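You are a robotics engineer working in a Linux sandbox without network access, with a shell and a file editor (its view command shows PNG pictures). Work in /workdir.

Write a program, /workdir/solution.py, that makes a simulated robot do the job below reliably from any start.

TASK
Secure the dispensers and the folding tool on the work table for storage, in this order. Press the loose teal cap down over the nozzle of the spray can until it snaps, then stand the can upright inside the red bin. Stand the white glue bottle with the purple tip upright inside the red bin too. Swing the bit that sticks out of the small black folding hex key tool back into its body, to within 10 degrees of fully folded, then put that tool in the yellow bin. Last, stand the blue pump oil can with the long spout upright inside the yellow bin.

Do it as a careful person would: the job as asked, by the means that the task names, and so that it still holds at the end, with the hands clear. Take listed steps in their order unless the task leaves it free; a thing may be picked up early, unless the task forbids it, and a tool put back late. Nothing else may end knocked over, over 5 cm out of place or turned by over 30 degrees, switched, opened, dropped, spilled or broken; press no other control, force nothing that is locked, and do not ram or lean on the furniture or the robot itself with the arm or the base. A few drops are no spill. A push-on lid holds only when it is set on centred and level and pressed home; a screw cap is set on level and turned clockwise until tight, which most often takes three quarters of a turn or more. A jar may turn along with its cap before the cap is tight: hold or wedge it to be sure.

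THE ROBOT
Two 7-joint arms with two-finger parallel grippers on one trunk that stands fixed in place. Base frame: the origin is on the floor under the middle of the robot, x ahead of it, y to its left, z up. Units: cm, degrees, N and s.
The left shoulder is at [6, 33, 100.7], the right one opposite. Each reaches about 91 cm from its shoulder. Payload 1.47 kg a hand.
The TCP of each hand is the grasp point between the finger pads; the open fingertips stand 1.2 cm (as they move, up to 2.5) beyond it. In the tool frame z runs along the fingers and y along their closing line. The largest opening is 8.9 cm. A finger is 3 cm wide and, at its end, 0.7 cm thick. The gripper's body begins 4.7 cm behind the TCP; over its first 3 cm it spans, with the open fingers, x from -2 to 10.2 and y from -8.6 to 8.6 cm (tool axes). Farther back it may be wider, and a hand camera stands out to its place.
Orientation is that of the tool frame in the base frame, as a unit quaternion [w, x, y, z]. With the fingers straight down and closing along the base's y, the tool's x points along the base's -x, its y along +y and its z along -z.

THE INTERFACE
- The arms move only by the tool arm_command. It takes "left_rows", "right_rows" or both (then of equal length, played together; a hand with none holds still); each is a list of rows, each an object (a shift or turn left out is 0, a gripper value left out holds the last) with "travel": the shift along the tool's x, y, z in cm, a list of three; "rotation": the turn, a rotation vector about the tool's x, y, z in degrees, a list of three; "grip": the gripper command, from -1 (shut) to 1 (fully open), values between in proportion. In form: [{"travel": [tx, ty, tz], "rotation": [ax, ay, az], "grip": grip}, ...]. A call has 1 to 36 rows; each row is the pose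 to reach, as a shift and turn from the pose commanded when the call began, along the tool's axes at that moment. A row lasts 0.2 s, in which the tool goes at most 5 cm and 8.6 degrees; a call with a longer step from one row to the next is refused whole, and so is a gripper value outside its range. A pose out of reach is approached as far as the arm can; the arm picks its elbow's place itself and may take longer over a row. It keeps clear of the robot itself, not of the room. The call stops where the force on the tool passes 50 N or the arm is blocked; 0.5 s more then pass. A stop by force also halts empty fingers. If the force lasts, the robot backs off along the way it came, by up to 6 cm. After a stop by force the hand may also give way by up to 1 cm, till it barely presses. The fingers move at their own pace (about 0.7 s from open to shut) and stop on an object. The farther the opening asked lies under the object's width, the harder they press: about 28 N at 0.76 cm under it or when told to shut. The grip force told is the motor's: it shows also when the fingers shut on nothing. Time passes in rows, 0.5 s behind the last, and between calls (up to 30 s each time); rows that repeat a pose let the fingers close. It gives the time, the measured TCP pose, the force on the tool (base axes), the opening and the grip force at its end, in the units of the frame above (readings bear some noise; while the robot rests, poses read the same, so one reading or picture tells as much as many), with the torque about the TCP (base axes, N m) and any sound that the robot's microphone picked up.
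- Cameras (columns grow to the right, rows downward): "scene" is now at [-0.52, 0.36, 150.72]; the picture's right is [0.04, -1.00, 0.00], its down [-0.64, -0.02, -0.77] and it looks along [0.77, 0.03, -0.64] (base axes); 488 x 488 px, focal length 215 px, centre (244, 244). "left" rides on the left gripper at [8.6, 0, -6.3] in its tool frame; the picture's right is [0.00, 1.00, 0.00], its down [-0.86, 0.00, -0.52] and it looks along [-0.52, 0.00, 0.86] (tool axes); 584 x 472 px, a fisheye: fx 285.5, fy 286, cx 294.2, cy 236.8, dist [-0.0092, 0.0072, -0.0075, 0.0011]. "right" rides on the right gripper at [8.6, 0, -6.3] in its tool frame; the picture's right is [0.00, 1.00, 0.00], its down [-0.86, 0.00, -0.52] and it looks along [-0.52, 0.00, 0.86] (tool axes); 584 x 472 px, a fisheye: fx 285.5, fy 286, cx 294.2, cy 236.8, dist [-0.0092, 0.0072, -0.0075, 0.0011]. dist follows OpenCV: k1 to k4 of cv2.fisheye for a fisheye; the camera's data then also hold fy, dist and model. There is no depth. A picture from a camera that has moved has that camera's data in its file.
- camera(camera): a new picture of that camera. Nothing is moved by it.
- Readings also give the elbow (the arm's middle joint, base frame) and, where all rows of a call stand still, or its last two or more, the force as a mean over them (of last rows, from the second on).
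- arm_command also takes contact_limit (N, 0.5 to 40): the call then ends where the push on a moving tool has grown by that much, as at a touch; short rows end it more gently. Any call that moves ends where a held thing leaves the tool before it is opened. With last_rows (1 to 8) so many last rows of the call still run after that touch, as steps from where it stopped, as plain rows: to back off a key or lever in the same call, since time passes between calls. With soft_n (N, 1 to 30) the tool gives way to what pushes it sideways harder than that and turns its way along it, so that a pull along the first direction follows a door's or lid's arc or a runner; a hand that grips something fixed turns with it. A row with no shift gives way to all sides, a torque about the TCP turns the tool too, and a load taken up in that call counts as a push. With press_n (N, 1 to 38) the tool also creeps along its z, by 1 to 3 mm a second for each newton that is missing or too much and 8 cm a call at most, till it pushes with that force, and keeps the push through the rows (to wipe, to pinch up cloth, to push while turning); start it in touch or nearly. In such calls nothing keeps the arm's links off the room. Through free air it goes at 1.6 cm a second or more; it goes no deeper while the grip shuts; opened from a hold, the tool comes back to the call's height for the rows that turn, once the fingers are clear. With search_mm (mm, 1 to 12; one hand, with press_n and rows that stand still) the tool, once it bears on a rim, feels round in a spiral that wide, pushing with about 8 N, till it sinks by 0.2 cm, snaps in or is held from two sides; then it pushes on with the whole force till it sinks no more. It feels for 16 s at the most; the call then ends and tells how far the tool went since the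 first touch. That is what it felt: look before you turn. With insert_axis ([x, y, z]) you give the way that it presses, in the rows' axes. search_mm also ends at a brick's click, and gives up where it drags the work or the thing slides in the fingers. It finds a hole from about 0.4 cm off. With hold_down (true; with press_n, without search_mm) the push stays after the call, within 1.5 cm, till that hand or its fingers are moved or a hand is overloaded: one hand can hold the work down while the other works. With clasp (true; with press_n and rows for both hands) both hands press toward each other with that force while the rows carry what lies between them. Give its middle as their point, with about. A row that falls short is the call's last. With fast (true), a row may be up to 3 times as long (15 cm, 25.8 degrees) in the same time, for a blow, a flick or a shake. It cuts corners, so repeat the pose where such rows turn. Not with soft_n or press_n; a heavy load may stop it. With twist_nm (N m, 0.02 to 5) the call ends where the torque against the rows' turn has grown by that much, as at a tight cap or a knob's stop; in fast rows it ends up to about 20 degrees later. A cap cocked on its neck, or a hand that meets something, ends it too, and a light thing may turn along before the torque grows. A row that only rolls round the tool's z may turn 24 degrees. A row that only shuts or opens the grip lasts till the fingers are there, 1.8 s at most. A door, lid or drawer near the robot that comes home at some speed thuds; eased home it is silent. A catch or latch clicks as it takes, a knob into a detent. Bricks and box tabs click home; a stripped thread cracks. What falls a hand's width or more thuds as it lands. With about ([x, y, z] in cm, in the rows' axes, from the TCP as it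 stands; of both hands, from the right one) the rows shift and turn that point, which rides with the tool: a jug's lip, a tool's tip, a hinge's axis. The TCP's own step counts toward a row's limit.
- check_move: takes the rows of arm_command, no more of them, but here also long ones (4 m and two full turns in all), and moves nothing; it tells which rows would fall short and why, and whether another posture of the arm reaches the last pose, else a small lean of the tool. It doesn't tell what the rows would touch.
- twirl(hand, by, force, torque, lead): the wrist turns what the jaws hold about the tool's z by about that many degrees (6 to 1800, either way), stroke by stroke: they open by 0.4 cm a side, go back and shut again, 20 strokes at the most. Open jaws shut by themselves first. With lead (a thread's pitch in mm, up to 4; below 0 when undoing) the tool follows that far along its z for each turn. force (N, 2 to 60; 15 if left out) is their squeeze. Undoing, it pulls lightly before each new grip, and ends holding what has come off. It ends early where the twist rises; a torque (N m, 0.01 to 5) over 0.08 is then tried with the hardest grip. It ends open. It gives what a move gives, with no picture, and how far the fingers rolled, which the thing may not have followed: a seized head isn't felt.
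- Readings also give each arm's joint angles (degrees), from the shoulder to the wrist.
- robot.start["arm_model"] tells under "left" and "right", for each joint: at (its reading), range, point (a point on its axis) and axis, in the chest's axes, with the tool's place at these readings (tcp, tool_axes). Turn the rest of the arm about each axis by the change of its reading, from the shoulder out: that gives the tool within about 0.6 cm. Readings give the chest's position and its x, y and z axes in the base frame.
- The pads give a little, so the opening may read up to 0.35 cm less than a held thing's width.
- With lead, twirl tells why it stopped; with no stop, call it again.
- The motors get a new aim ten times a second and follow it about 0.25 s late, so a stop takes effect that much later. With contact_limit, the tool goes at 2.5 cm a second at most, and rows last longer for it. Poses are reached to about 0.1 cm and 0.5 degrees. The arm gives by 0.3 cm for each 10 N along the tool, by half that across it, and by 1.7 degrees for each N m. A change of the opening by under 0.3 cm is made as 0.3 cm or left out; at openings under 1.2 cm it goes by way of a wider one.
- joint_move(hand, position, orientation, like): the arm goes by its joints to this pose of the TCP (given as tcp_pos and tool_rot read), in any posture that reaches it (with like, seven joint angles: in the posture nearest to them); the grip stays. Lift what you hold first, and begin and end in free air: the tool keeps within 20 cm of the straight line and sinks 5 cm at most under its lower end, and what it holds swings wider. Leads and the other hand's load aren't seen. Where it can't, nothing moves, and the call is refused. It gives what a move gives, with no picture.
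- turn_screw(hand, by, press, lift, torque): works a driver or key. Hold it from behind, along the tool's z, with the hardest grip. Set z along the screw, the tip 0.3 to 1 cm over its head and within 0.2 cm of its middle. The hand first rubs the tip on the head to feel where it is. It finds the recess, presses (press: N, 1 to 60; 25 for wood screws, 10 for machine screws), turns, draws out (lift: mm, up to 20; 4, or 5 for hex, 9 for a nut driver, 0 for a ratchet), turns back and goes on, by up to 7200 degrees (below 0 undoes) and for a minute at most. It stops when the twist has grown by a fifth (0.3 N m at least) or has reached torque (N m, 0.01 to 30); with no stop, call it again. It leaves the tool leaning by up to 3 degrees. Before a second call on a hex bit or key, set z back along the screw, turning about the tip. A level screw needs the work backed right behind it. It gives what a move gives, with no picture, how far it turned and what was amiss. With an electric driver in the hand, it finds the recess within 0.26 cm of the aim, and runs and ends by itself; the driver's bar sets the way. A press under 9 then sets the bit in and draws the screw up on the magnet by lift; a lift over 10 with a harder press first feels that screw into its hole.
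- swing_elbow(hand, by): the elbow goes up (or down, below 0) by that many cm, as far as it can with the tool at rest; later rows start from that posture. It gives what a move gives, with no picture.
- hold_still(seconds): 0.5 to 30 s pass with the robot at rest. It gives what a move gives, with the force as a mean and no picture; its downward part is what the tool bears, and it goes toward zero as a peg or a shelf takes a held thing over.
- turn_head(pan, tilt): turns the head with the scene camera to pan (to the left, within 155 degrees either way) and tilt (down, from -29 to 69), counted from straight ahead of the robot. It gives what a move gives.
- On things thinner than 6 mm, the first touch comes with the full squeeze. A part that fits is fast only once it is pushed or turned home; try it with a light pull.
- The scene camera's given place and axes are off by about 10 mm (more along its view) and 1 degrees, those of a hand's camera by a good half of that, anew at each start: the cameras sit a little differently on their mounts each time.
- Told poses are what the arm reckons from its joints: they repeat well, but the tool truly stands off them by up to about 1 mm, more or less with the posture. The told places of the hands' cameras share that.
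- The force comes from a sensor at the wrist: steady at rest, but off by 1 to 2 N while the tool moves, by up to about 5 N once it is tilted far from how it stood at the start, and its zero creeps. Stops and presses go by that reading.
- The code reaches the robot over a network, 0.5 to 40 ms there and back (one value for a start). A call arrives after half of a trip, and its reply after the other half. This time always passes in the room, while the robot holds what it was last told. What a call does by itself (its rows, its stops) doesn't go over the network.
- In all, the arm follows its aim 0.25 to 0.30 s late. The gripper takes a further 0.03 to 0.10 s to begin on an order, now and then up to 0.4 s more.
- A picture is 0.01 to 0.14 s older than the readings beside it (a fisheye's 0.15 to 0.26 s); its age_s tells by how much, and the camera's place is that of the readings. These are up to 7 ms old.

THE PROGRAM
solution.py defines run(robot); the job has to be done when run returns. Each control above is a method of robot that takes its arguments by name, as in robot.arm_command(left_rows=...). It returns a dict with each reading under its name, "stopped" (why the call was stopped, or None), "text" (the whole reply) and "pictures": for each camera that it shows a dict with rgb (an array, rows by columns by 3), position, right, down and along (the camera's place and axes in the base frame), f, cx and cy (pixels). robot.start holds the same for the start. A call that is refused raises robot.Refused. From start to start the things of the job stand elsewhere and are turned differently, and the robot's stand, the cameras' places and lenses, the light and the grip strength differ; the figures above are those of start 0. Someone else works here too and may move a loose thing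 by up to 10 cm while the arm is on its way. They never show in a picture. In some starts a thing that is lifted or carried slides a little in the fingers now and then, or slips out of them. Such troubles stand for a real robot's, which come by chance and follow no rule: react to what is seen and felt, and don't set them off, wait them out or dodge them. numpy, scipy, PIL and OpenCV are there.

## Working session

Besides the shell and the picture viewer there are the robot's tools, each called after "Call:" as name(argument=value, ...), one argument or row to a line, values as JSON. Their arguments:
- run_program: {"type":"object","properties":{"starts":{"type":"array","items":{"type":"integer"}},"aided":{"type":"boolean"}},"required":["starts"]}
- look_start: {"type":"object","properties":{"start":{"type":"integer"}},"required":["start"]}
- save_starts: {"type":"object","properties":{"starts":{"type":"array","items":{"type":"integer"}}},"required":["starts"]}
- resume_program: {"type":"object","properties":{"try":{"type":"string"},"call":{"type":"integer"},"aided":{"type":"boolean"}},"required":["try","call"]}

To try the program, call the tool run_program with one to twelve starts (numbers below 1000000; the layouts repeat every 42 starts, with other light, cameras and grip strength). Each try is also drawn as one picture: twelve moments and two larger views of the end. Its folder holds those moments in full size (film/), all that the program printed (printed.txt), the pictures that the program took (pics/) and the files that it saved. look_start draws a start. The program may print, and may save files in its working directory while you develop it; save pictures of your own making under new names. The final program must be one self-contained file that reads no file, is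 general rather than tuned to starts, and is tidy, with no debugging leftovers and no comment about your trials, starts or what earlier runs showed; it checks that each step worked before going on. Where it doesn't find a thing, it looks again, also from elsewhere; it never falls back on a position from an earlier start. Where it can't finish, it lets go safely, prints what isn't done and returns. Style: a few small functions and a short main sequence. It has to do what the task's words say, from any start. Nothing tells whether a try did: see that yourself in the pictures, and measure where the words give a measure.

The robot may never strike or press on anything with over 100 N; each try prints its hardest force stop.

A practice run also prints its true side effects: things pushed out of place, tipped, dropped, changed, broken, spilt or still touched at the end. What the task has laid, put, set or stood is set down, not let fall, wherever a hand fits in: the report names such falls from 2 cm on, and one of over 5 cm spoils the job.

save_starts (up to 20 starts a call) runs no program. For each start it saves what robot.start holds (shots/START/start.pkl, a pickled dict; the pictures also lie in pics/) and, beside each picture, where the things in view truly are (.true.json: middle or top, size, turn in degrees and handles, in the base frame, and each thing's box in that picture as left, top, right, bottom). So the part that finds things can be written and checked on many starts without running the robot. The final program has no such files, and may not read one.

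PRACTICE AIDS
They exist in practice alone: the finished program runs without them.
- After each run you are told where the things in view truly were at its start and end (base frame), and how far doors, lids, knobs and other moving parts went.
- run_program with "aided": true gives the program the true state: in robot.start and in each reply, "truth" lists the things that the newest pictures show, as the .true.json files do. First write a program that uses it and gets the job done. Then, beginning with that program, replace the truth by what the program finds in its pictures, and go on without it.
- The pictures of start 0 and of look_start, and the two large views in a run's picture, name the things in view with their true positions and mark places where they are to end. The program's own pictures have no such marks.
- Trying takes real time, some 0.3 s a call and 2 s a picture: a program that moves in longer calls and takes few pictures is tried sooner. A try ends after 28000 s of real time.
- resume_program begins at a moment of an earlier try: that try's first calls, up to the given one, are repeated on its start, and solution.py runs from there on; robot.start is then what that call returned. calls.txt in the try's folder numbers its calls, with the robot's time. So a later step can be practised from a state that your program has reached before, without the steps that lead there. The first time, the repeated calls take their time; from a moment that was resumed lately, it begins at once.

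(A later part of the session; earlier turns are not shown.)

View /tmp/m.png

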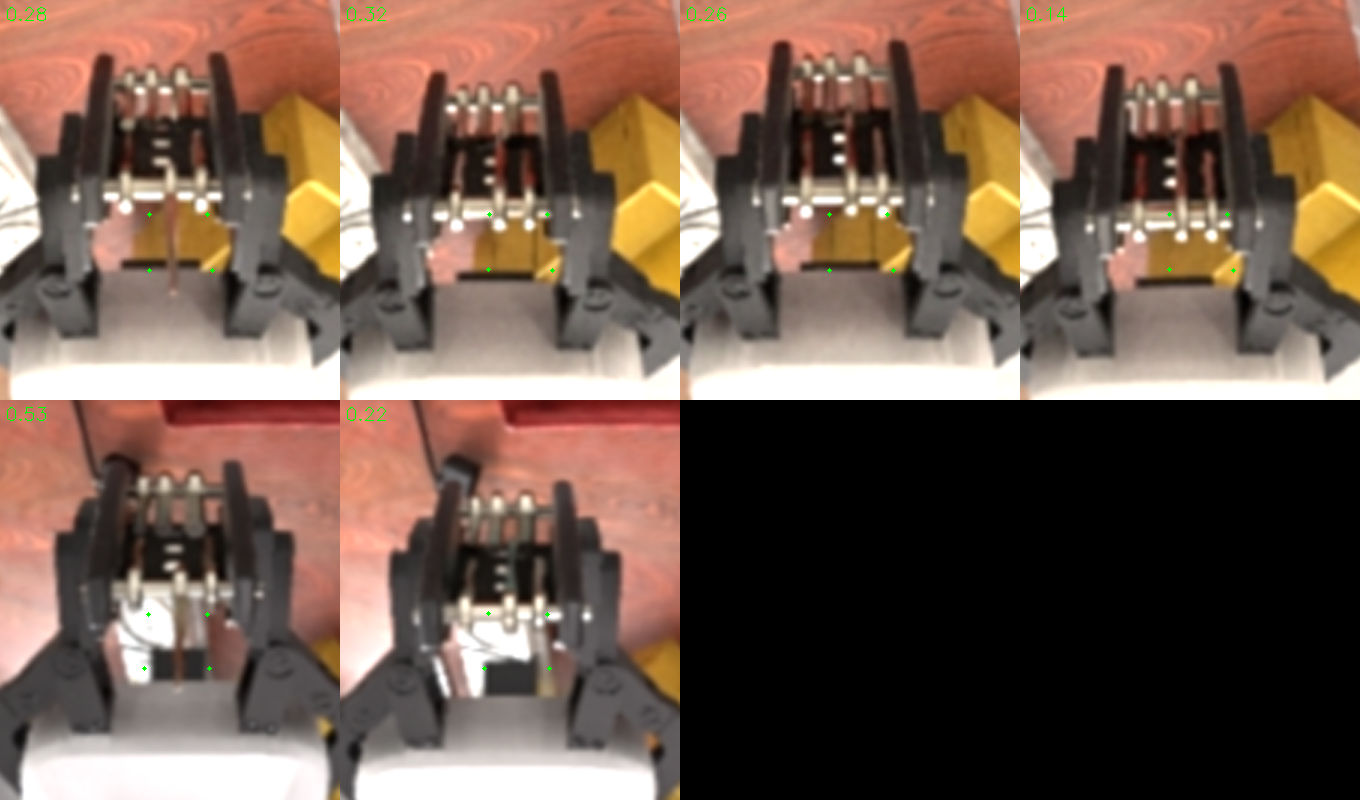

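```bash
cd /workdir; wc -l src/*.py; cat src/a_head.py src/b_view.py
```

```text
  112 src/a_head.py
  293 src/b_view.py
   24 src/c_hand.py
   63 src/d_arm.py
   77 src/e_rig.py
  151 src/f_plan.py
  133 src/g_bench.py
  347 src/h_job.py
 1200 total
"""Cap the spray can, fold the hex key tool and put four things away in two bins.

Lengths are in cm, angles in degrees; a pose is a 4 x 4 matrix in the base frame.
"""
import contextlib
import functools
import itertools
from collections import namedtuple

import cv2
import numpy as np
from scipy.optimize import least_squares
from scipy.spatial import ConvexHull
from scipy.spatial.transform import Rotation


class Trouble(Exception):
    """A step did not work."""


# ---------------------------------------------------------------- geometry

def shift(x=0.0, y=0.0, z=0.0):
    pose = np.eye(4)
    pose[:3, 3] = x, y, z
    return pose


def turn(x=0.0, y=0.0, z=0.0):
    pose = np.eye(4)
    pose[:3, :3] = Rotation.from_rotvec([x, y, z], degrees=True).as_matrix()
    return pose


def place(pose, points):
    """Points given in the frame of a pose (or of a stack of poses), in the outer frame."""
    return np.asarray(points) @ np.swapaxes(pose[..., :3, :3], -1, -2) + pose[..., None, :3, 3]


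def yaw_of(pose):
    return np.degrees(np.arctan2(pose[1, 0], pose[0, 0]))


def apart(a, b):
    return np.linalg.norm(a[:3, 3] - b[:3, 3])


def pointing(heading, tilt):
    """Fingers down, then raised by tilt toward heading, with the camera on the upper side."""
    return turn(z=heading) @ turn(y=-tilt) @ turn(x=180)


def lathe(*profile):
    """Points of a round body, from (radius, height) pairs."""
    angles = np.radians(np.arange(0, 360, 7.5))
    return np.array([(r * np.cos(a), r * np.sin(a), z) for r, z in profile for a in angles])


def tube(a, b):
    """Points of a piece of the oil can's spout."""
    ball = lathe(*((.38 * np.cos(t), .38 * np.sin(t)) for t in np.linspace(-1.5, 1.5, 7)))[::4]
    return np.vstack([ball + a, ball + b])


def block(*levels):
    """Corners of a box, from (half length, half width, height) triples."""
    return np.array([(a * i, b * j, z) for a, b, z in levels for i in (-1, 1) for j in (-1, 1)])


# ---------------------------------------------------------------- what things look like
# A thing's frame lies in the middle of its foot. Its x points to a bin's low front, to the
# hex tool's hinge and to the oil can's handle.

HUES = {'red': (-14, 7, .55), 'wood': (7, 27, .33), 'brass': (27, 55, .3), 'yellow': (33, 55, .5),
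        'teal': (155, 198, .25), 'blue': (208, 240, .28), 'purple': (255, 310, .28)}
CAP_SEAT = 13.0     # height of the cap's lower edge once it has snapped on
BIN_FLOOR = 0.4
ROUND = ('cap', 'can', 'capped can')
TARGETS = {'cap': 'can', 'capped can': 'red bin', 'glue': 'red bin', 'tool': 'yellow bin',
           'oil can': 'yellow bin'}
HINGE = np.array([3.35, 0.0, 1.1])
SPOUT = np.array([(-1, 0, 14.7), (-2, 0, 16.1), (-4, 0, 17.4), (-6, 0, 17.9), (-8, 0, 18.2),
                  (-10, 0, 18.2), (-11.8, 0, 18.2)])
BIN = [block((11.4, 7.1, 0), (11.55, 7.25, 6.6)), block((.1, 7.1, 0), (.4, 7.4, 12.5)) - [11.3, 0, 0],
       *(block((11.4, .1, 0), (11.7, .4, 12.5)) + [0, y, 0] for y in (-7, 7))]
SHOULDER = np.vstack([lathe((1.4, 12.9)), *(lathe((2.1, 7.5), (2.1, 9.3)) + [x, 0, 0] for x in (-1.2, 1.2))])
CAP = lathe((3.28, 0), (3.2, 4.35), (3.0, 4.6))

# Convex parts, each with its colour.
OUTLINES = {
    'cap': [('teal', CAP)],
    'can': [('tin', lathe((3.3, .2), (3.3, 12.6), (2.7, 13.6), (1.6, 14.6)))],
    'capped can': [('pale', lathe((3.3, .2), (3.3, CAP_SEAT))), ('teal', CAP + [0, 0, CAP_SEAT])],
    'glue': [('purple', lathe((1.5, 13), (1.5, 14.7), (.2, 16.8))), ('pale', SHOULDER)],
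    'tool': [('grey', block((3.6, 1.95, .7), (3.6, 1.95, 1.8)))],
    'oil can': [('blue', lathe((3.9, .2), (3.9, 7), (2, 9.3))),
                ('brass', lathe((1.95, 9.4), (1.95, 11.1))),
                ('brass', tube(*SPOUT[:2])), ('brass', tube(*SPOUT[3::2]))],
    'red bin': [('red', part) for part in BIN],
    'yellow bin': [('yellow', part) for part in BIN],
}
# Level cuts (colour, height, half length, half width); a cut as long as it is wide is round.
CUTS = {
    'cap': [('teal', .5, 3.2, 3.2), ('teal', 4.3, 3.2, 3.2)],
    'can': [('tin', 3, 3.2, 3.2), ('tin', 7, 3.2, 3.2), ('tin', 11, 3.2, 3.2), ('pale', 14, 2, 2)],
    'capped can': [('pale', 5, 3.2, 3.2), ('teal', 13.5, 3.2, 3.2), ('teal', 17.3, 3.2, 3.2)],
    'glue': [('purple', 13, 1.5, 1.5), ('purple', 14.6, 1.5, 1.5)],
    'tool': [('grey', 1.2, 3.8, 2), ('dark', 1.2, 3.8, 2)],
    'oil can': [('blue', 1, 3.8, 3.8), ('blue', 6.5, 3.8, 3.8)],
    'red bin': [('red', .5, 11.4, 7.1), ('red', 12, 11.7, 7.4)],
    'yellow bin': [('yellow', .5, 11.4, 7.1), ('yellow', 12, 11.7, 7.4)],
}


# ---------------------------------------------------------------- pictures

class View:
    """A picture of a hand's fisheye camera, with its colour masks."""

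    def __init__(self, picture, mount, opening, load=None):
        self.picture = picture
        self.focal = np.array([picture['f'], picture['fy']])
        self.centre = np.array([picture['cx'], picture['cy']])
        axes = np.column_stack([picture[key] for key in ('right', 'down', 'along')])
        self.told = shift(*picture['position'])
        self.told[:3, :3] = Rotation.from_matrix(axes).as_matrix()
        self.remount(mount)
        self.rgb = cv2.GaussianBlur(picture['rgb'].astype(np.float32) / 255, (0, 0), .7)
        self.seen = self.unhidden(opening, load)
        self.masks = self.colours()

    def remount(self, mount):
        """Correct the told camera pose by the mount's error (a shift and a turn)."""
        self.pose = self.told @ shift(*mount[:3]) @ turn(*mount[3:])
        self.origin = self.pose[:3, 3]

    def bend(self, angle):
        return angle * np.polyval([*self.picture['dist'][::-1], 1], angle ** 2)

    def lens(self, local):
        radius = np.hypot(local[..., 0], local[..., 1]) + 1e-9
        angle = np.minimum(np.arctan2(radius, local[..., 2]), 1.5)
        return local[..., :2] * (self.bend(angle) / radius)[..., None] * self.focal + self.centre - .5

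    def project(self, points):
        return self.lens((points - self.origin) @ self.pose[:3, :3])

    def rays(self, pixels):
        flat = (pixels + .5 - self.centre) / self.focal
        radius = np.linalg.norm(flat, axis=-1, keepdims=True) + 1e-9
        angles = np.linspace(0, 1.5, 600)
        angle = np.interp(radius, self.bend(angles), angles)
        return np.concatenate([flat / radius * np.sin(angle), np.cos(angle)], -1) @ self.pose[:3, :3].T

    def unhidden(self, opening, load):
        """Where the picture shows neither the lens's rim nor the hand or the points of its load."""
        rows, columns = self.rgb.shape[:2]
        seen = np.zeros((rows, columns), np.float32)
        cv2.circle(seen, tuple(int(c) for c in self.centre), 290, 1, -1)
        seen[int(.87 * rows):] = 0
        camera = shift(8.65, 0, -6.3) @ turn(y=-31.2) @ turn(z=90)
        for part in [*hand_parts(opening)[:6], *([] if load is None else [load])]:
            pixels = self.lens(place(np.linalg.inv(camera), part)).astype(np.int32)
            cv2.fillConvexPoly(seen, cv2.convexHull(pixels), 0)
        return cv2.erode(seen, np.ones((19, 29), np.uint8))

    def colours(self):
        hue, saturation, value = cv2.split(cv2.cvtColor(self.rgb, cv2.COLOR_RGB2HSV))
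        hue = (hue + 40) % 360 - 40
        masks = {name: (hue > low) & (hue <= high) & (saturation > least) & (value > .06)
                 for name, (low, high, least) in HUES.items()}
        level, depth = (np.median(x[masks['wood']]) if masks['wood'].any() else .5 for x in (value, saturation))
        masks['grey'] = (saturation < .33) | (value < .3 * level)
        masks['dark'] = (saturation < .42) & (value < .7 * level)
        masks['pale'] = (saturation < .72 * depth) & (value > .6 * level)
        masks['tin'] = masks['pale'] | masks['teal']
        return {name: mask * self.seen for name, mask in masks.items()}


def sample(image, pixels):
    pixels = pixels.astype(np.float32)
    return cv2.remap(image, pixels[..., 0], pixels[..., 1], cv2.INTER_LINEAR)


def share(views, colour, points):
    """For a 2-D array of points: in what share of the views each has this colour."""
    hits, seen = 0, .2
    for view in views:
        pixels = view.project(points)
        hits = hits + sample(view.masks[colour], pixels)
        seen = seen + sample(view.seen, pixels)
    return hits / seen


def matches(views):
    """Pairs of views with the pixels that show the same spots."""
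    sift = cv2.SIFT_create(2500, contrastThreshold=.015, enable_precise_upscale=True)
    features = []
    for view in views:
        grey = cv2.createCLAHE(3, (6, 6)).apply(cv2.cvtColor(view.picture['rgb'], cv2.COLOR_RGB2GRAY))
        keys, marks = sift.detectAndCompute(grey, view.seen.astype(np.uint8))
        features.append((view, np.array([key.pt for key in keys]), marks))
    for (a, at_a, marks_a), (b, at_b, marks_b) in itertools.combinations(features, 2):
        good = [(m.queryIdx, m.trainIdx) for m, n in cv2.BFMatcher().knnMatch(marks_a, marks_b, k=2)
                if m.distance < .75 * n.distance]
        if len(good) > 5:
            i, j = np.transpose(good)
            _, miss, far = triangulate(a, b, at_a[i], at_b[j])
            keep = (abs(miss) < 12) & (far > 12) & (far < 150)
            yield a, b, at_a[i[keep]], at_b[j[keep]]


def triangulate(a, b, pixels_a, pixels_b):
    """Where rays meet, by how many pixels they miss each other, and how far away."""
    ray_a, ray_b, base = a.rays(pixels_a), b.rays(pixels_b), b.origin - a.origin
    normal = np.cross(ray_a, ray_b)
    square = (normal ** 2).sum(1) + 1e-9
    far_a = (np.cross(base, ray_b) * normal).sum(1) / square
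    far_b = (np.cross(base, ray_a) * normal).sum(1) / square
    points = (a.origin + ray_a * far_a[:, None] + b.origin + ray_b * far_b[:, None]) / 2
    miss = normal @ base / np.sqrt(square) / np.hypot(far_a, far_b) * a.focal[0]
    return points, miss, np.minimum(far_a, far_b)


def calibrate(views):
    """The mount's error that makes one camera's views agree, and the spots they then show."""
    pairs = list(matches(views))

    def misses(mount):
        for view in views:
            view.remount(mount)
        return np.concatenate([triangulate(*pair)[1] for pair in pairs] + [mount / 2])

    mount = np.zeros(6)
    for scale in (2, .5):
        mount = least_squares(misses, mount, loss='cauchy', f_scale=scale).x
    agree = abs(misses(mount)[:-6]) < 1
    return mount, np.vstack([triangulate(*pair)[0] for pair in pairs])[agree]


def table_height(points):
    counts, edges = np.histogram(points[:, 2], np.arange(40, 100, .5))
    height = edges[np.argmax(np.convolve(counts, [1, 1, 1], 'same'))] + .25
    for band in (1, .4):
        height = np.median(points[abs(points[:, 2] - height) < band, 2])
    return height


# ---------------------------------------------------------------- finding things

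def stencil(length, width, yaw, cell):
    """Filters that take the mean of a cut's inside and of the rim round it."""
    half = int((np.hypot(length, width) + 2) / cell)
    x, y = np.mgrid[-half:half + 1, -half:half + 1] * cell
    c, s = np.cos(np.radians(yaw)), np.sin(np.radians(yaw))
    along, across = abs(c * x + s * y) - length, abs(c * y - s * x) - width
    out = np.hypot(x, y) - width if length == width else np.maximum(along, across)
    inside, rim = out < 0, (out > .3) & (out < 1.8)
    ends, sides = rim & (along > across), rim & (along <= across)
    return inside / inside.sum(), (ends / ends.sum() + sides / sides.sum()) / 2


def search(name, views, height, area, taken):
    """Upright poses in an area (x from, x to, y from, y to) that suit the views, the best first."""
    cell, solid = (.8, 4) if 'bin' in name else (.4, 0)
    x, y = np.meshgrid(np.arange(*area[:2], cell), np.arange(*area[2:], cell), indexing='ij')
    cuts = [(*(share(views, tint, np.dstack([x, y, 0 * x + height + z])) for tint in (colour, 'wood')), size)
            for colour, z, *size in CUTS[name]]

    def score(yaw, own, table, size):
        inside, rim = stencil(*size, yaw, cell)
        return cv2.filter2D(own, -1, inside - rim) - solid * cv2.filter2D(table, -1, inside)

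    yaws = np.arange(0, 180 if name == 'tool' or 'bin' in name else 1, 6)
    scores = np.array([sum(score(yaw, *cut) for cut in cuts) for yaw in yaws])
    for pose in taken:
        scores[:, np.hypot(x - pose[0, 3], y - pose[1, 3]) < 4.5] = -np.inf
    least = scores.max() - .5 * abs(scores.max())
    for _ in range(4):
        k, i, j = np.unravel_index(np.argmax(scores), scores.shape)
        if scores[k, i, j] >= least:
            yield shift(x[i, j], y[i, j], height) @ turn(z=yaws[k])
        alike = abs((yaws - yaws[k] + 90) % 180 - 90) < 45
        scores[alike[:, None, None] & (np.hypot(x - x[i, j], y - y[i, j]) < 5)] = -np.inf


def contour(view, pose, points):
    """Evenly spread points of a convex part's outline, in the thing's own frame."""
    local = place(pose, points) - view.origin
    axes = np.linalg.svd(local.mean(0)[None])[2]
    flat = local @ axes.T
    corners = points[ConvexHull(flat[:, 1:] / flat[:, :1]).vertices]
    corners = np.vstack([corners, corners[:1]])
    run = np.r_[0, np.cumsum(np.linalg.norm(np.diff(corners, axis=0), axis=1))]
    return np.column_stack([np.interp(np.linspace(0, run[-1], 90, endpoint=False), run, column)
                            for column in corners.T])


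def outline(view, pose, parts):
    """Points of the outline that convex parts have together, their pixels and their normals there."""
    rims = np.array([contour(view, pose, points) for points in parts])
    pixels = view.project(place(pose, rims))
    normals = (np.roll(pixels, 1, 1) - np.roll(pixels, -1, 1))[..., ::-1] * [1, -1]
    normals /= np.linalg.norm(normals, axis=2, keepdims=True) + 1e-9
    normals *= np.sign(((pixels - pixels.mean(1, keepdims=True)) * normals).sum((1, 2), keepdims=True))
    covered = np.zeros(view.seen.shape, np.uint8)
    for polygon in pixels:
        cv2.fillPoly(covered, [polygon.round().astype(np.int32)], 1)
    outer = sample(covered, pixels + 2.5 * normals) == 0
    return rims[outer], pixels[outer], normals[outer]


def edges(view, pose, colour, parts, window):
    """Outline points, their normals in the picture and the colour's edge near each of them."""
    rim, pixels, normals = outline(view, pose, [points for tint, points in parts if tint == colour])
    steps = np.arange(-window - 3, window + 3.1, .5)
    lines = pixels[:, None] + steps[:, None] * normals[:, None]
    rgb, mask = sample(view.rgb, lines), sample(view.masks[colour], lines)
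    contrast = np.linalg.norm(rgb[:, 8:-4] - rgb[:, 4:-8], axis=2)
    border = np.clip(mask[:, :-12] - mask[:, 12:], 0, 1)
    best = np.argmax(contrast * (border + .1) * np.exp(-.5 * (steps[6:-6] / window) ** 2), axis=1)
    each = np.arange(len(rim))
    seen = sample(view.seen, lines).min(1) > .5
    keep = seen & (border[each, best] > .5)
    return rim[keep], normals[keep], lines[each, best + 6][keep], seen.sum()


def fit(parts, pose, views, free):
    """Move a pose along its free axes (0-2 shifts, 3-5 turns) onto the edges in the views.

    Gives the pose and the share of the visible outline that lies on an edge.
    """
    def moved(values):
        step = np.zeros(6)
        step[list(free)] = values
        return pose @ shift(*step[:3]) @ turn(*step[3:] * 10)

    def misses(values):
        trial = moved(values)
        return np.concatenate([((view.project(place(trial, rim)) - edge) * normals).sum(1)
                               for view, rim, normals, edge, _ in found] + [values])

    for window in (10, 6, 3, 2):
        found = [(view, *edges(view, pose, colour, parts, window)) for view in views for colour in dict(parts)]
        result = least_squares(misses, np.zeros(len(free)), loss='cauchy', f_scale=window / 3)
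        pose = moved(result.x)
    return pose, (abs(result.fun[:-len(free)]) < 2).sum() / (sum(part[-1] for part in found) + 20)


def bit_sign(views, pose):
    """How plainly the views show a thin line where the tool's bit would stick out."""
    x, y = np.mgrid[4.5:6.8:.15, -1.05:.66:.05]
    signs = []
    for view in views:
        pixels = view.project(place(pose, np.dstack([x, y, 0 * x + HINGE[2]])))
        light = np.log(sample(view.rgb, pixels) + .06)
        rise, fall = light[:, 7:-7] - light[:, :-14], light[:, 7:-7] - light[:, 14:]
        ridge = np.linalg.norm(np.minimum(abs(rise), abs(fall)) * (rise * fall > 0), axis=2)
        if sample(view.seen, pixels[:, 7:-7]).min() > .5:
            signs.append(np.median(ridge, 0).max())
    return np.mean(signs or [0])


def front_sign(view, pose, colour):
    """How plainly a view shows a bin's front: its label from outside, its notch from inside."""
    z, y = np.meshgrid([2, 4.6, 9, 11], np.arange(-4.5, 4.6, .5), indexing='ij')
    pixels = view.project(place(pose, np.dstack([0 * y + 11.6, y, z])))
    foot, label, notch, top = sample(view.masks[colour], pixels)
    ahead = (np.linalg.inv(pose) @ view.pose)[0, 3] - 11.6
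    signs = foot * notch * (1 - label) if ahead > 0 else label * (1 - notch) * (1 - top)
    return (signs * sample(view.seen, pixels).min(0)).mean() * min(abs(ahead) / 15, 1)


def facing(name, pose, views):
    """How well the views agree with the way that a thing is turned."""
    if name == 'tool':
        return bit_sign(views, pose)
    if name == 'oil can':
        return share(views, 'brass', place(pose, np.linspace(SPOUT[:-1], SPOUT[1:], 4))).mean()
    if name == 'glue':
        ends, sides = share(views, 'pale', place(pose, [block((2.7, .7, 9.3)), block((.7, 2.7, 9.3))]))
        return (ends - sides).mean()
    return np.mean([front_sign(view, pose, name.split()[0]) for view in views])


def recognise(name, views, height, area, taken, expected=None):
    """A thing's pose in the views, and the share of its outline that they show there."""
    def kept(pose):
        return .05 * (expected is not None and angle(pose, expected) < 45)

    def best(guesses):
        fits = [fit(OUTLINES[name], guess, views, free) for guess in guesses]
        return max(fits, key=lambda found: found[1] + kept(found[0]))

    free = (0, 1) if name in ROUND else (0, 1, 3, 4, 5) if name == 'oil can' else (0, 1, 5)
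    guesses = list(search(name, views, height, area, taken))
    if name in ('oil can', 'glue'):
        pose = fit(OUTLINES[name][:1], guesses[0], views, (0, 1))[0]
        guesses = [max((pose @ turn(z=yaw) for yaw in range(0, 360, 2)), key=lambda p: facing(name, p, views))]
    pose, quality = best(guesses + [expected] * (expected is not None))
    if 'bin' in name:
        pose, quality = best(pose @ shift(x) @ turn(z=yaw) for x in (0, -2.5, 2.5) for yaw in (0, 180))
    if name not in (*ROUND, 'oil can'):
        pose = max(pose, pose @ turn(z=180), key=lambda p: facing(name, p, views) + kept(p))
    return pose, quality
```

```bash
cd /workdir; cat src/c_hand.py src/d_arm.py
```

```text
def finger_reach(opening):
    """How far the fingertips stand beyond the TCP; they swing out as they shut."""
    return np.sqrt(5.5 ** 2 - (opening / 2 - .9) ** 2) - 3.0


def hand_parts(opening):
    """The hand as convex parts of eight corners each, in the tool frame; the fingers come first."""
    def level(x0, x1, y0, y1, z):
        return [(x0, y0, z), (x0, y1, z), (x1, y0, z), (x1, y1, z)]

    pad, tip, knee = opening / 2, finger_reach(opening), 5.6 + opening / 3
    finger = [level(-1.5, 1.5, pad, pad + .75, tip) + level(-1.5, 1.5, pad, pad + 1.6, tip - 1.6),
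              level(-1.5, 1.5, pad, pad + 1.6, tip - 1.6) + level(-1.5, 1.5, pad, pad + 1.8, tip - 4.6),
              level(-1.2, 1.2, pad, pad + 1.8, tip - 4.6) + level(-1.2, 1.2, 2, knee, tip - 7.2)]
    body = [level(-2.6, 2.7, -5, 5, -4.6) + level(-3, 3.2, -5.3, 5.3, -9.5),
            level(-3, 3.2, -5.3, 5.3, -9.5) + level(-3.8, 3.8, -4.4, 4.4, -15),
            level(-1.2, 1.2, -knee, knee, tip - 7.2) + level(-1.2, 1.2, -5.5, 5.5, -9.5),
            level(-6, -3, -2, 2, -8.1) + level(-6, -3, -2, 2, -12),
            level(8.8, 10, -1.8, 1.8, -6.2) + level(6.7, 11.4, -1.8, 1.8, -9.3),
            level(3, 10, -1.5, 1.5, -10.1) + level(3, 8, -1.5, 1.5, -12.5),
            level(-4.5, 4.5, -4.5, 4.5, -15) + level(-5.5, 5.5, -5.5, 5.5, -28)]
    return np.concatenate([finger, np.array(finger) * [1, -1, 1], body])


@functools.cache
def hand_points(opening):
    """Points on the hand's skin, close enough together to test for collisions."""
    skin = []
    for part in hand_parts(opening):
        grid = part.reshape(2, 2, 2, 3)
        for axis in range(3):
            near, far = grid.take(0, axis), grid.take(1, axis)
            grid = np.linspace(near, far, 2 + int(abs(far - near).max() / 1.2), axis=axis)
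        skin += [grid.take([0, -1], axis).reshape(-1, 3) for axis in range(3)]
    return np.unique(np.vstack(skin).round(2), axis=0)


class Arm:
    """The kinematics of one arm, held with its elbow up."""

    def __init__(self, start, hand):
        model = start['arm_model'][hand]
        chest, tool = shift(*start['chest position']), shift(*model['tcp'])
        chest[:3, :3] = np.transpose(start['chest axes'])
        tool[:3, :3] = Rotation.from_matrix(np.transpose(model['tool_axes'])).as_matrix()
        self.at, self.tool = np.array(model['at']), chest @ tool
        self.points = place(chest, model['point'])
        self.axes = np.array(model['axis']) @ chest[:3, :3].T
        self.sign = np.sign(self.points[0, 1])

    def azimuth(self, pose):
        offset = pose[..., :3, 3] - self.points[0]
        return np.degrees(np.arctan2(offset[..., 1], offset[..., 0]))

    def forward(self, joints):
        """Tool poses and Jacobians for a stack of joint angles."""
        pose, points, axes = np.tile(np.eye(4), (len(joints), 1, 1)), [], []
        for point, axis, angles in zip(self.points, self.axes, (joints - self.at).T):
            points.append(place(pose, [point])[:, 0])
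            axes.append(pose[:, :3, :3] @ axis)
            step = np.tile(np.eye(4), (len(joints), 1, 1))
            step[:, :3, :3] = Rotation.from_rotvec(np.outer(angles, axis), degrees=True).as_matrix()
            step[:, :3, 3] = point - step[:, :3, :3] @ point
            pose = pose @ step
        pose = pose @ self.tool
        swing = np.cross(axes, pose[:, :3, 3] - np.array(points)) / 30
        return pose, np.concatenate([swing, axes], 2).transpose(1, 2, 0)

    def solve(self, poses):
        """Joint angles for a stack of poses, and their margin to stops and singular postures."""
        joints = np.tile([0., 20, 0, 100, 0, 70, 0], (len(poses), 1))
        joints[:, 0] = self.azimuth(poses) * self.axes[0, 2]
        for _ in range(24):
            now, jacobian = self.forward(joints)
            jacobian[:, :, 2] = 0
            twist = Rotation.from_matrix(poses[:, :3, :3] @ now[:, :3, :3].transpose(0, 2, 1))
            error = np.c_[(poses - now)[:, :3, 3] / 30, twist.as_rotvec()]
            normal = jacobian.transpose(0, 2, 1) @ jacobian + 1e-3 * np.eye(7)
            step = np.linalg.solve(normal, jacobian.transpose(0, 2, 1) @ error[..., None])[..., 0]
            joints += np.degrees(step) / np.maximum(1, 2.5 * abs(step).max(1, keepdims=True))
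        joints = (joints + 180) % 360 - 180
        j = joints.T
        margin = np.min([j[1] + 70, j[3] - 30, 160 - j[3], 110 - abs(j[4]), j[5] - 10, 150 - j[5],
                         172 - abs(j[6]), 2 * (22 + self.sign * poses[:, 1, 3])], 0)
        return joints, np.where(np.linalg.norm(error, axis=1) < .005, margin, -99)
```

```bash
cd /workdir; cat src/e_rig.py src/f_plan.py
```

```text
# ---------------------------------------------------------------- moving

def between(a, b, fractions):
    """Poses on the straight way from a to b."""
    twist = Rotation.from_matrix(a[:3, :3].T @ b[:3, :3]).as_rotvec(degrees=True)
    return [shift(*(b - a)[:3, 3] * f) @ a @ turn(*twist * f) for f in fractions]


def angle(a, b):
    return np.degrees(Rotation.from_matrix(a[:3, :3].T @ b[:3, :3]).magnitude())


def path(poses, step):
    """Poses along the straight ways between poses, at most step cm and 1.7 step degrees apart."""
    dense = []
    for a, b in zip(poses, poses[1:]):
        count = int(max(apart(a, b), angle(a, b) / 1.7) / step) + 1
        dense += between(a, b, np.arange(1, count + 1) / count)
    return dense


class Hand:
    """One arm with its gripper and its camera."""

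    def __init__(self, robot, side):
        self.robot, self.side, self.arm = robot, side, Arm(robot.start, side)
        self.mount, self.heard = np.zeros(6), ''
        self.load = None    # the name of what the hand holds, and its grasp
        self.read(robot.start)

    def read(self, reply):
        w, *xyz = reply[self.side + '_tool_rot']
        self.pose = shift(*reply[self.side + '_tcp_pos'])
        self.pose[:3, :3] = Rotation.from_quat([*xyz, w]).as_matrix()
        self.opening, self.reply = reply[self.side + '_grip_width'], reply
        self.force = np.array(reply[self.side + '_ft_force'])
        self.heard += reply['text'].partition('heard:')[2]
        return reply['stopped']

    def command(self, rows, **options):
        return self.read(self.robot.arm_command(**{self.side + '_rows': rows}, **options))

    def glide(self, *poses, step=4.0, **options):
        """Go along straight ways through the poses; gives the reason if the arm was stopped."""
        dense = path([self.pose, *poses], step)
        for first in range(0, len(dense), 36):
            steps = np.linalg.inv(self.pose) @ dense[first:first + 36]
            twists = Rotation.from_matrix(steps[:, :3, :3]).as_rotvec(degrees=True)
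            stopped = self.command([{'travel': pose[:3, 3].tolist(), 'rotation': twist.tolist()}
                                    for pose, twist in zip(steps, twists)], **options)
            if stopped:
                return stopped

    def swing(self, pose):
        """Go by the joints to a pose in free air."""
        *xyz, w = Rotation.from_matrix(pose[:3, :3]).as_quat()
        joints = self.arm.solve(pose[None])[0][0]
        try:
            return self.read(self.robot.joint_move(hand=self.side, position=pose[:3, 3].tolist(),
                                                   orientation=[w, *xyz], like=joints.tolist()))
        except self.robot.Refused:
            way = self.arm.forward(np.linspace(self.reply[self.side + '_joint angles'], joints, 16))[0]
            way[:, 2, 3] = np.maximum(way[:, 2, 3], min(self.pose[2, 3], pose[2, 3]))
            return self.glide(*way[1:-1], pose)

    def grip(self, opening):
        self.command([{'grip': float(np.clip(opening / 8.89 * 2 - 1, -1, 1))}])

    def rest(self):
        self.read(self.robot.hold_still(seconds=.5))

    def look(self, hidden=None):
        self.rest()
        picture = self.robot.camera(camera=self.side)['pictures'][self.side]
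        return View(picture, self.mount, self.opening, hidden)


# ---------------------------------------------------------------- planning

# The room a thing takes, as upright rounded boxes: x, y, half length, half width, radius, top.
WALLS = [(0, 7.4, 11.5, .4, 0, 12.6), (0, -7.4, 11.5, .4, 0, 12.6), (-11.2, 0, .8, 7.4, 0, 12.6),
         (11.5, 0, .4, 7.4, 0, 6.8), (11.5, 6.6, .4, 1, 0, 12.6), (11.5, -6.6, .4, 1, 0, 12.6)]
SOLIDS = {
    'cap': [(0, 0, 0, 0, 3.3, 4.6)],
    'can': [(0, 0, 0, 0, 3.35, 16.2)],
    'capped can': [(0, 0, 0, 0, 3.35, 17.6)],
    'glue': [(0, 0, 0, 0, 3.4, 12.5), (0, 0, 0, 0, 1.5, 17.5)],
    'tool': [(0, 0, 4.1, 2.1, 0, 2.3), (6, 0, 2, 0, .4, 1.5)],
    'oil can': [(0, 0, 0, 0, 3.9, 9), (3, 0, 3, 0, .8, 13.2), (-6, 0, 6, 0, .6, 18.7)],
    'red bin': WALLS + [(-8.3, 0, 0, 4, 1.7, 1.5)],
    'yellow bin': WALLS,
}
# The points of a carried thing that may meet something.
BULK = {
    'cap': lathe((3.3, 0), (3.3, 4.6)),
    'can': lathe((3.35, 0), (2, 0), (3.35, 13), (1, 16.2)),
    'capped can': lathe((3.35, 0), (2, 0), (3.35, 17.6)),
    'glue': lathe((3.4, 0), (2, 0), (3.4, 12), (1, 17.5)),
    'tool': np.mgrid[-4.1:4.1:9j, -2.05:2.05:5j, 0:2.2:2j].reshape(3, -1).T,
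    'oil can': np.vstack([lathe((3.9, 0), (2.5, 0), (3.9, 7)), SPOUT - [0, 0, .4],
                          block((.2, .7, 2.4), (.2, .7, 12)) + [6.5, 0, 0]]),
}
HOVER = 6.5     # a hand comes down straight from so far above a grasp
OVER_BIN = 15.5     # and from so far above a place in a bin
CLEAR = 27      # so far above the table a hand is over everything

Grasp = namedtuple('Grasp', 'pose width cost')


def grasp_at(x, lowest, heading, tilt, width, cost=0.0):
    """A grasp whose fingertips come down to the height lowest."""
    drop = finger_reach(width) * np.cos(np.radians(tilt)) + 1.5 * np.sin(np.radians(tilt))
    return Grasp(shift(x, 0, lowest + drop) @ pointing(heading, tilt), width, cost + tilt / 200)


GRASPS = {
    'cap': [grasp_at(0, .7, 0, tilt, 6.2) for tilt in (0, 15, 30, 45)],
    'can': [grasp_at(0, 10.3, 0, tilt, 6.6) for tilt in (0, 20)],
    'capped can': [grasp_at(0, lowest, 0, tilt, 6.6)
                   for lowest, tilt in ((11.6, 0), (11.9, 15), (12.3, 30), (12.6, 40))],
    'glue': [grasp_at(-1.2, 7.9, 0, 30, 4.2), grasp_at(-.6, 7.5, 0, 45, 4.2), grasp_at(0, 11.2, 0, 0, 3.6, .5),
             grasp_at(-.6, 10.6, 0, 15, 3.8, .4), grasp_at(-.6, 9.9, 0, 30, 4, .3)]
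    + [grasp_at(0, 12.9, heading, tilt, 3, 1.5) for heading in (0, 60, 120) for tilt in (10, 40)],
    'tool': [grasp_at(x, .4, heading, tilt, 4.1)
             for x, heading in ((.7, 0), (-.7, 180)) for tilt in (0, 10, 20, 30)],
    'oil can': [grasp_at(-1.6, lowest, 0, tilt, .9) for lowest, tilt in ((13, 0), (13, 15), (13.7, 30))]
    + [grasp_at(-1.6, lowest, 180, tilt, .9) for lowest, tilt in ((13, 0), (12.7, 15), (12.4, 30), (12.2, 45))]
    + [grasp_at(.5, 9.55, 180, tilt, 3.9, 1.2) for tilt in (35, 50)],
}
PRESSES = [Grasp(shift(z=17.7) @ pointing(0, tilt) @ shift(min(tilt, 1.5), 0, -finger_reach(0)), 0, tilt / 100)
           for tilt in (0, 15, 30, 45)]


def options(pairs):
    """A stack of poses and their costs."""
    poses, costs = zip(*pairs)
    return np.array(poses), np.array(costs, float)


def stances(name, pose):
    """Poses as which a thing may be taken: it is round, or it rights itself between the pads."""
    if name in ROUND:
        return options((pose @ turn(z=yaw), 0) for yaw in range(0, 360, 10))
    return options((pose @ turn(z=side + yaw), abs(yaw) / 15)
                   for side in ((0, 180) if name == 'glue' else (0,)) for yaw in range(-24, 25, 8))


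def slots(name, pose):
    """Poses for a thing on or in its target; they leave room for the thing that follows."""
    if name == 'cap':
        return stances(name, pose @ shift(z=CAP_SEAT))
    floor = pose @ shift(z=BIN_FLOOR)
    if name == 'tool':
        return options((floor @ shift(x, y, 4.1 * np.sin(np.radians(abs(dip)))) @ turn(z=yaw) @ turn(y=dip),
                        abs(dip) / 40 - abs(x) / 15)
                       for x in (-4, 4.5, 5.5) for y in (-1.8, -.9, 0, .9, 1.8)
                       for yaw in range(0, 360, 15) for dip in (-10, 0, 10))
    if name == 'oil can':
        pairs = [(shift(x, y) @ turn(z=yaw)) for x in (-5.5, -4.5, -3.5, 3.5, 4.5, 5.5, 6.3)
                 for y in (-1.5, 0, 1.5) for yaw in range(0, 360, 12)]
        return options((floor @ spot, max(0, *abs(place(spot, SPOUT)[-1, :2]) - [11, 6.8]) / 5) for spot in pairs)
    xs = (6.2, 6.8) if name == 'capped can' else (-2.4, -1.7)
    return options((floor @ shift(x, y) @ turn(z=yaw), abs(y) / 20)
                   for x in xs for y in (-2, 0, 2) for yaw in range(0, 360, 15))


def room(points, things, wall):
    """For each row of points, how far it stays from the things and the wall (3 cm at most)."""
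    gaps = np.minimum(points[..., 1] - wall, 3)
    for name, pose in things.items():
        near = (points[..., 2] < pose[2, 3] + 22) & (abs(points[..., 0] - pose[0, 3]) < 17) \
            & (abs(points[..., 1] - pose[1, 3]) < 17)
        x, y, z = place(np.linalg.inv(pose), points[near]).T
        for at_x, at_y, length, width, radius, top in SOLIDS[name]:
            aside = np.hypot(np.maximum(abs(x - at_x) - length, 0), np.maximum(abs(y - at_y) - width, 0))
            gaps[near] = np.minimum(gaps[near], np.maximum(aside - radius, z - top))
    return gaps.min(-1)


def choose(arm, choices, grasp, skin, things, wall, hover=HOVER):
    """The best of a thing's poses for this grasp, as (merit, pose of the hand), or None."""
    poses, costs = choices[0] @ grasp.pose, choices[1] + grasp.cost
    margin = np.full(len(poses), 20.)
    for rise in (hover, 0):
        margin = np.minimum(margin, arm.solve(shift(z=rise) @ poses)[1])
        poses, costs, margin = poses[margin > 0], costs[margin > 0], margin[margin > 0]
        if not len(poses):
            return None
    points = place(poses, skin).astype(np.float32)
    gaps = room(points, things, wall)
    beyond = np.maximum(points[..., 0].max(1) - poses[:, 0, 3] - 6, 0)
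    merits = 2 * np.sqrt(np.clip(gaps, 0, 2)) + margin / 25 - beyond / 25 - costs
    best = np.argmax(np.where(gaps > .35, merits, -99))
    return (merits[best], poses[best]) if gaps[best] > .35 else None


def skin_of(name, grasp, opening):
    """The points of a hand and of the thing that it carries."""
    return np.vstack([hand_points(opening), place(np.linalg.inv(grasp.pose), BULK[name])])


def column(arm, pose, top):
    """Poses from a pose up to the height top, drawn in or out as far as the arm needs."""
    heights = np.linspace(0, top - pose[2, 3], 2 + int(abs(top - pose[2, 3]) / 4))[1:]
    bearing = np.radians(arm.azimuth(pose))
    pulls = sorted(np.arange(-15, 26), key=abs)
    poses = np.array([[shift(-pull * np.cos(bearing), -pull * np.sin(bearing), height) @ pose
                       for pull in pulls] for height in heights])
    margins = arm.solve(poses.reshape(-1, 4, 4))[1].reshape(len(heights), -1)
    needed = np.minimum(np.minimum(heights - HOVER, 6)[:, None], margins.max(1, keepdims=True))
    return [row[np.argmax(fine)] for row, fine in zip(poses, margins >= needed)]


def arc(arm, a, b):
    """Poses from a to b that turn about the upright the way round that the wrist allows."""
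    def heading(pose):
        return (yaw_of(pose @ turn(z=90)) + 90 - arm.azimuth(pose) + 180) % 360 - 180 + arm.azimuth(pose)

    swing, fractions = heading(b) - heading(a), np.linspace(0, 1, 13)[1:]
    unturned = between(a, spun(b, -swing), fractions)
    return [spun(pose, swing * f) for pose, f in zip(unturned, fractions)]


def spun(pose, yaw):
    """A pose turned about the upright through its own origin."""
    return shift(*pose[:3, 3]) @ turn(z=yaw) @ shift(*-pose[:3, 3]) @ pose
```

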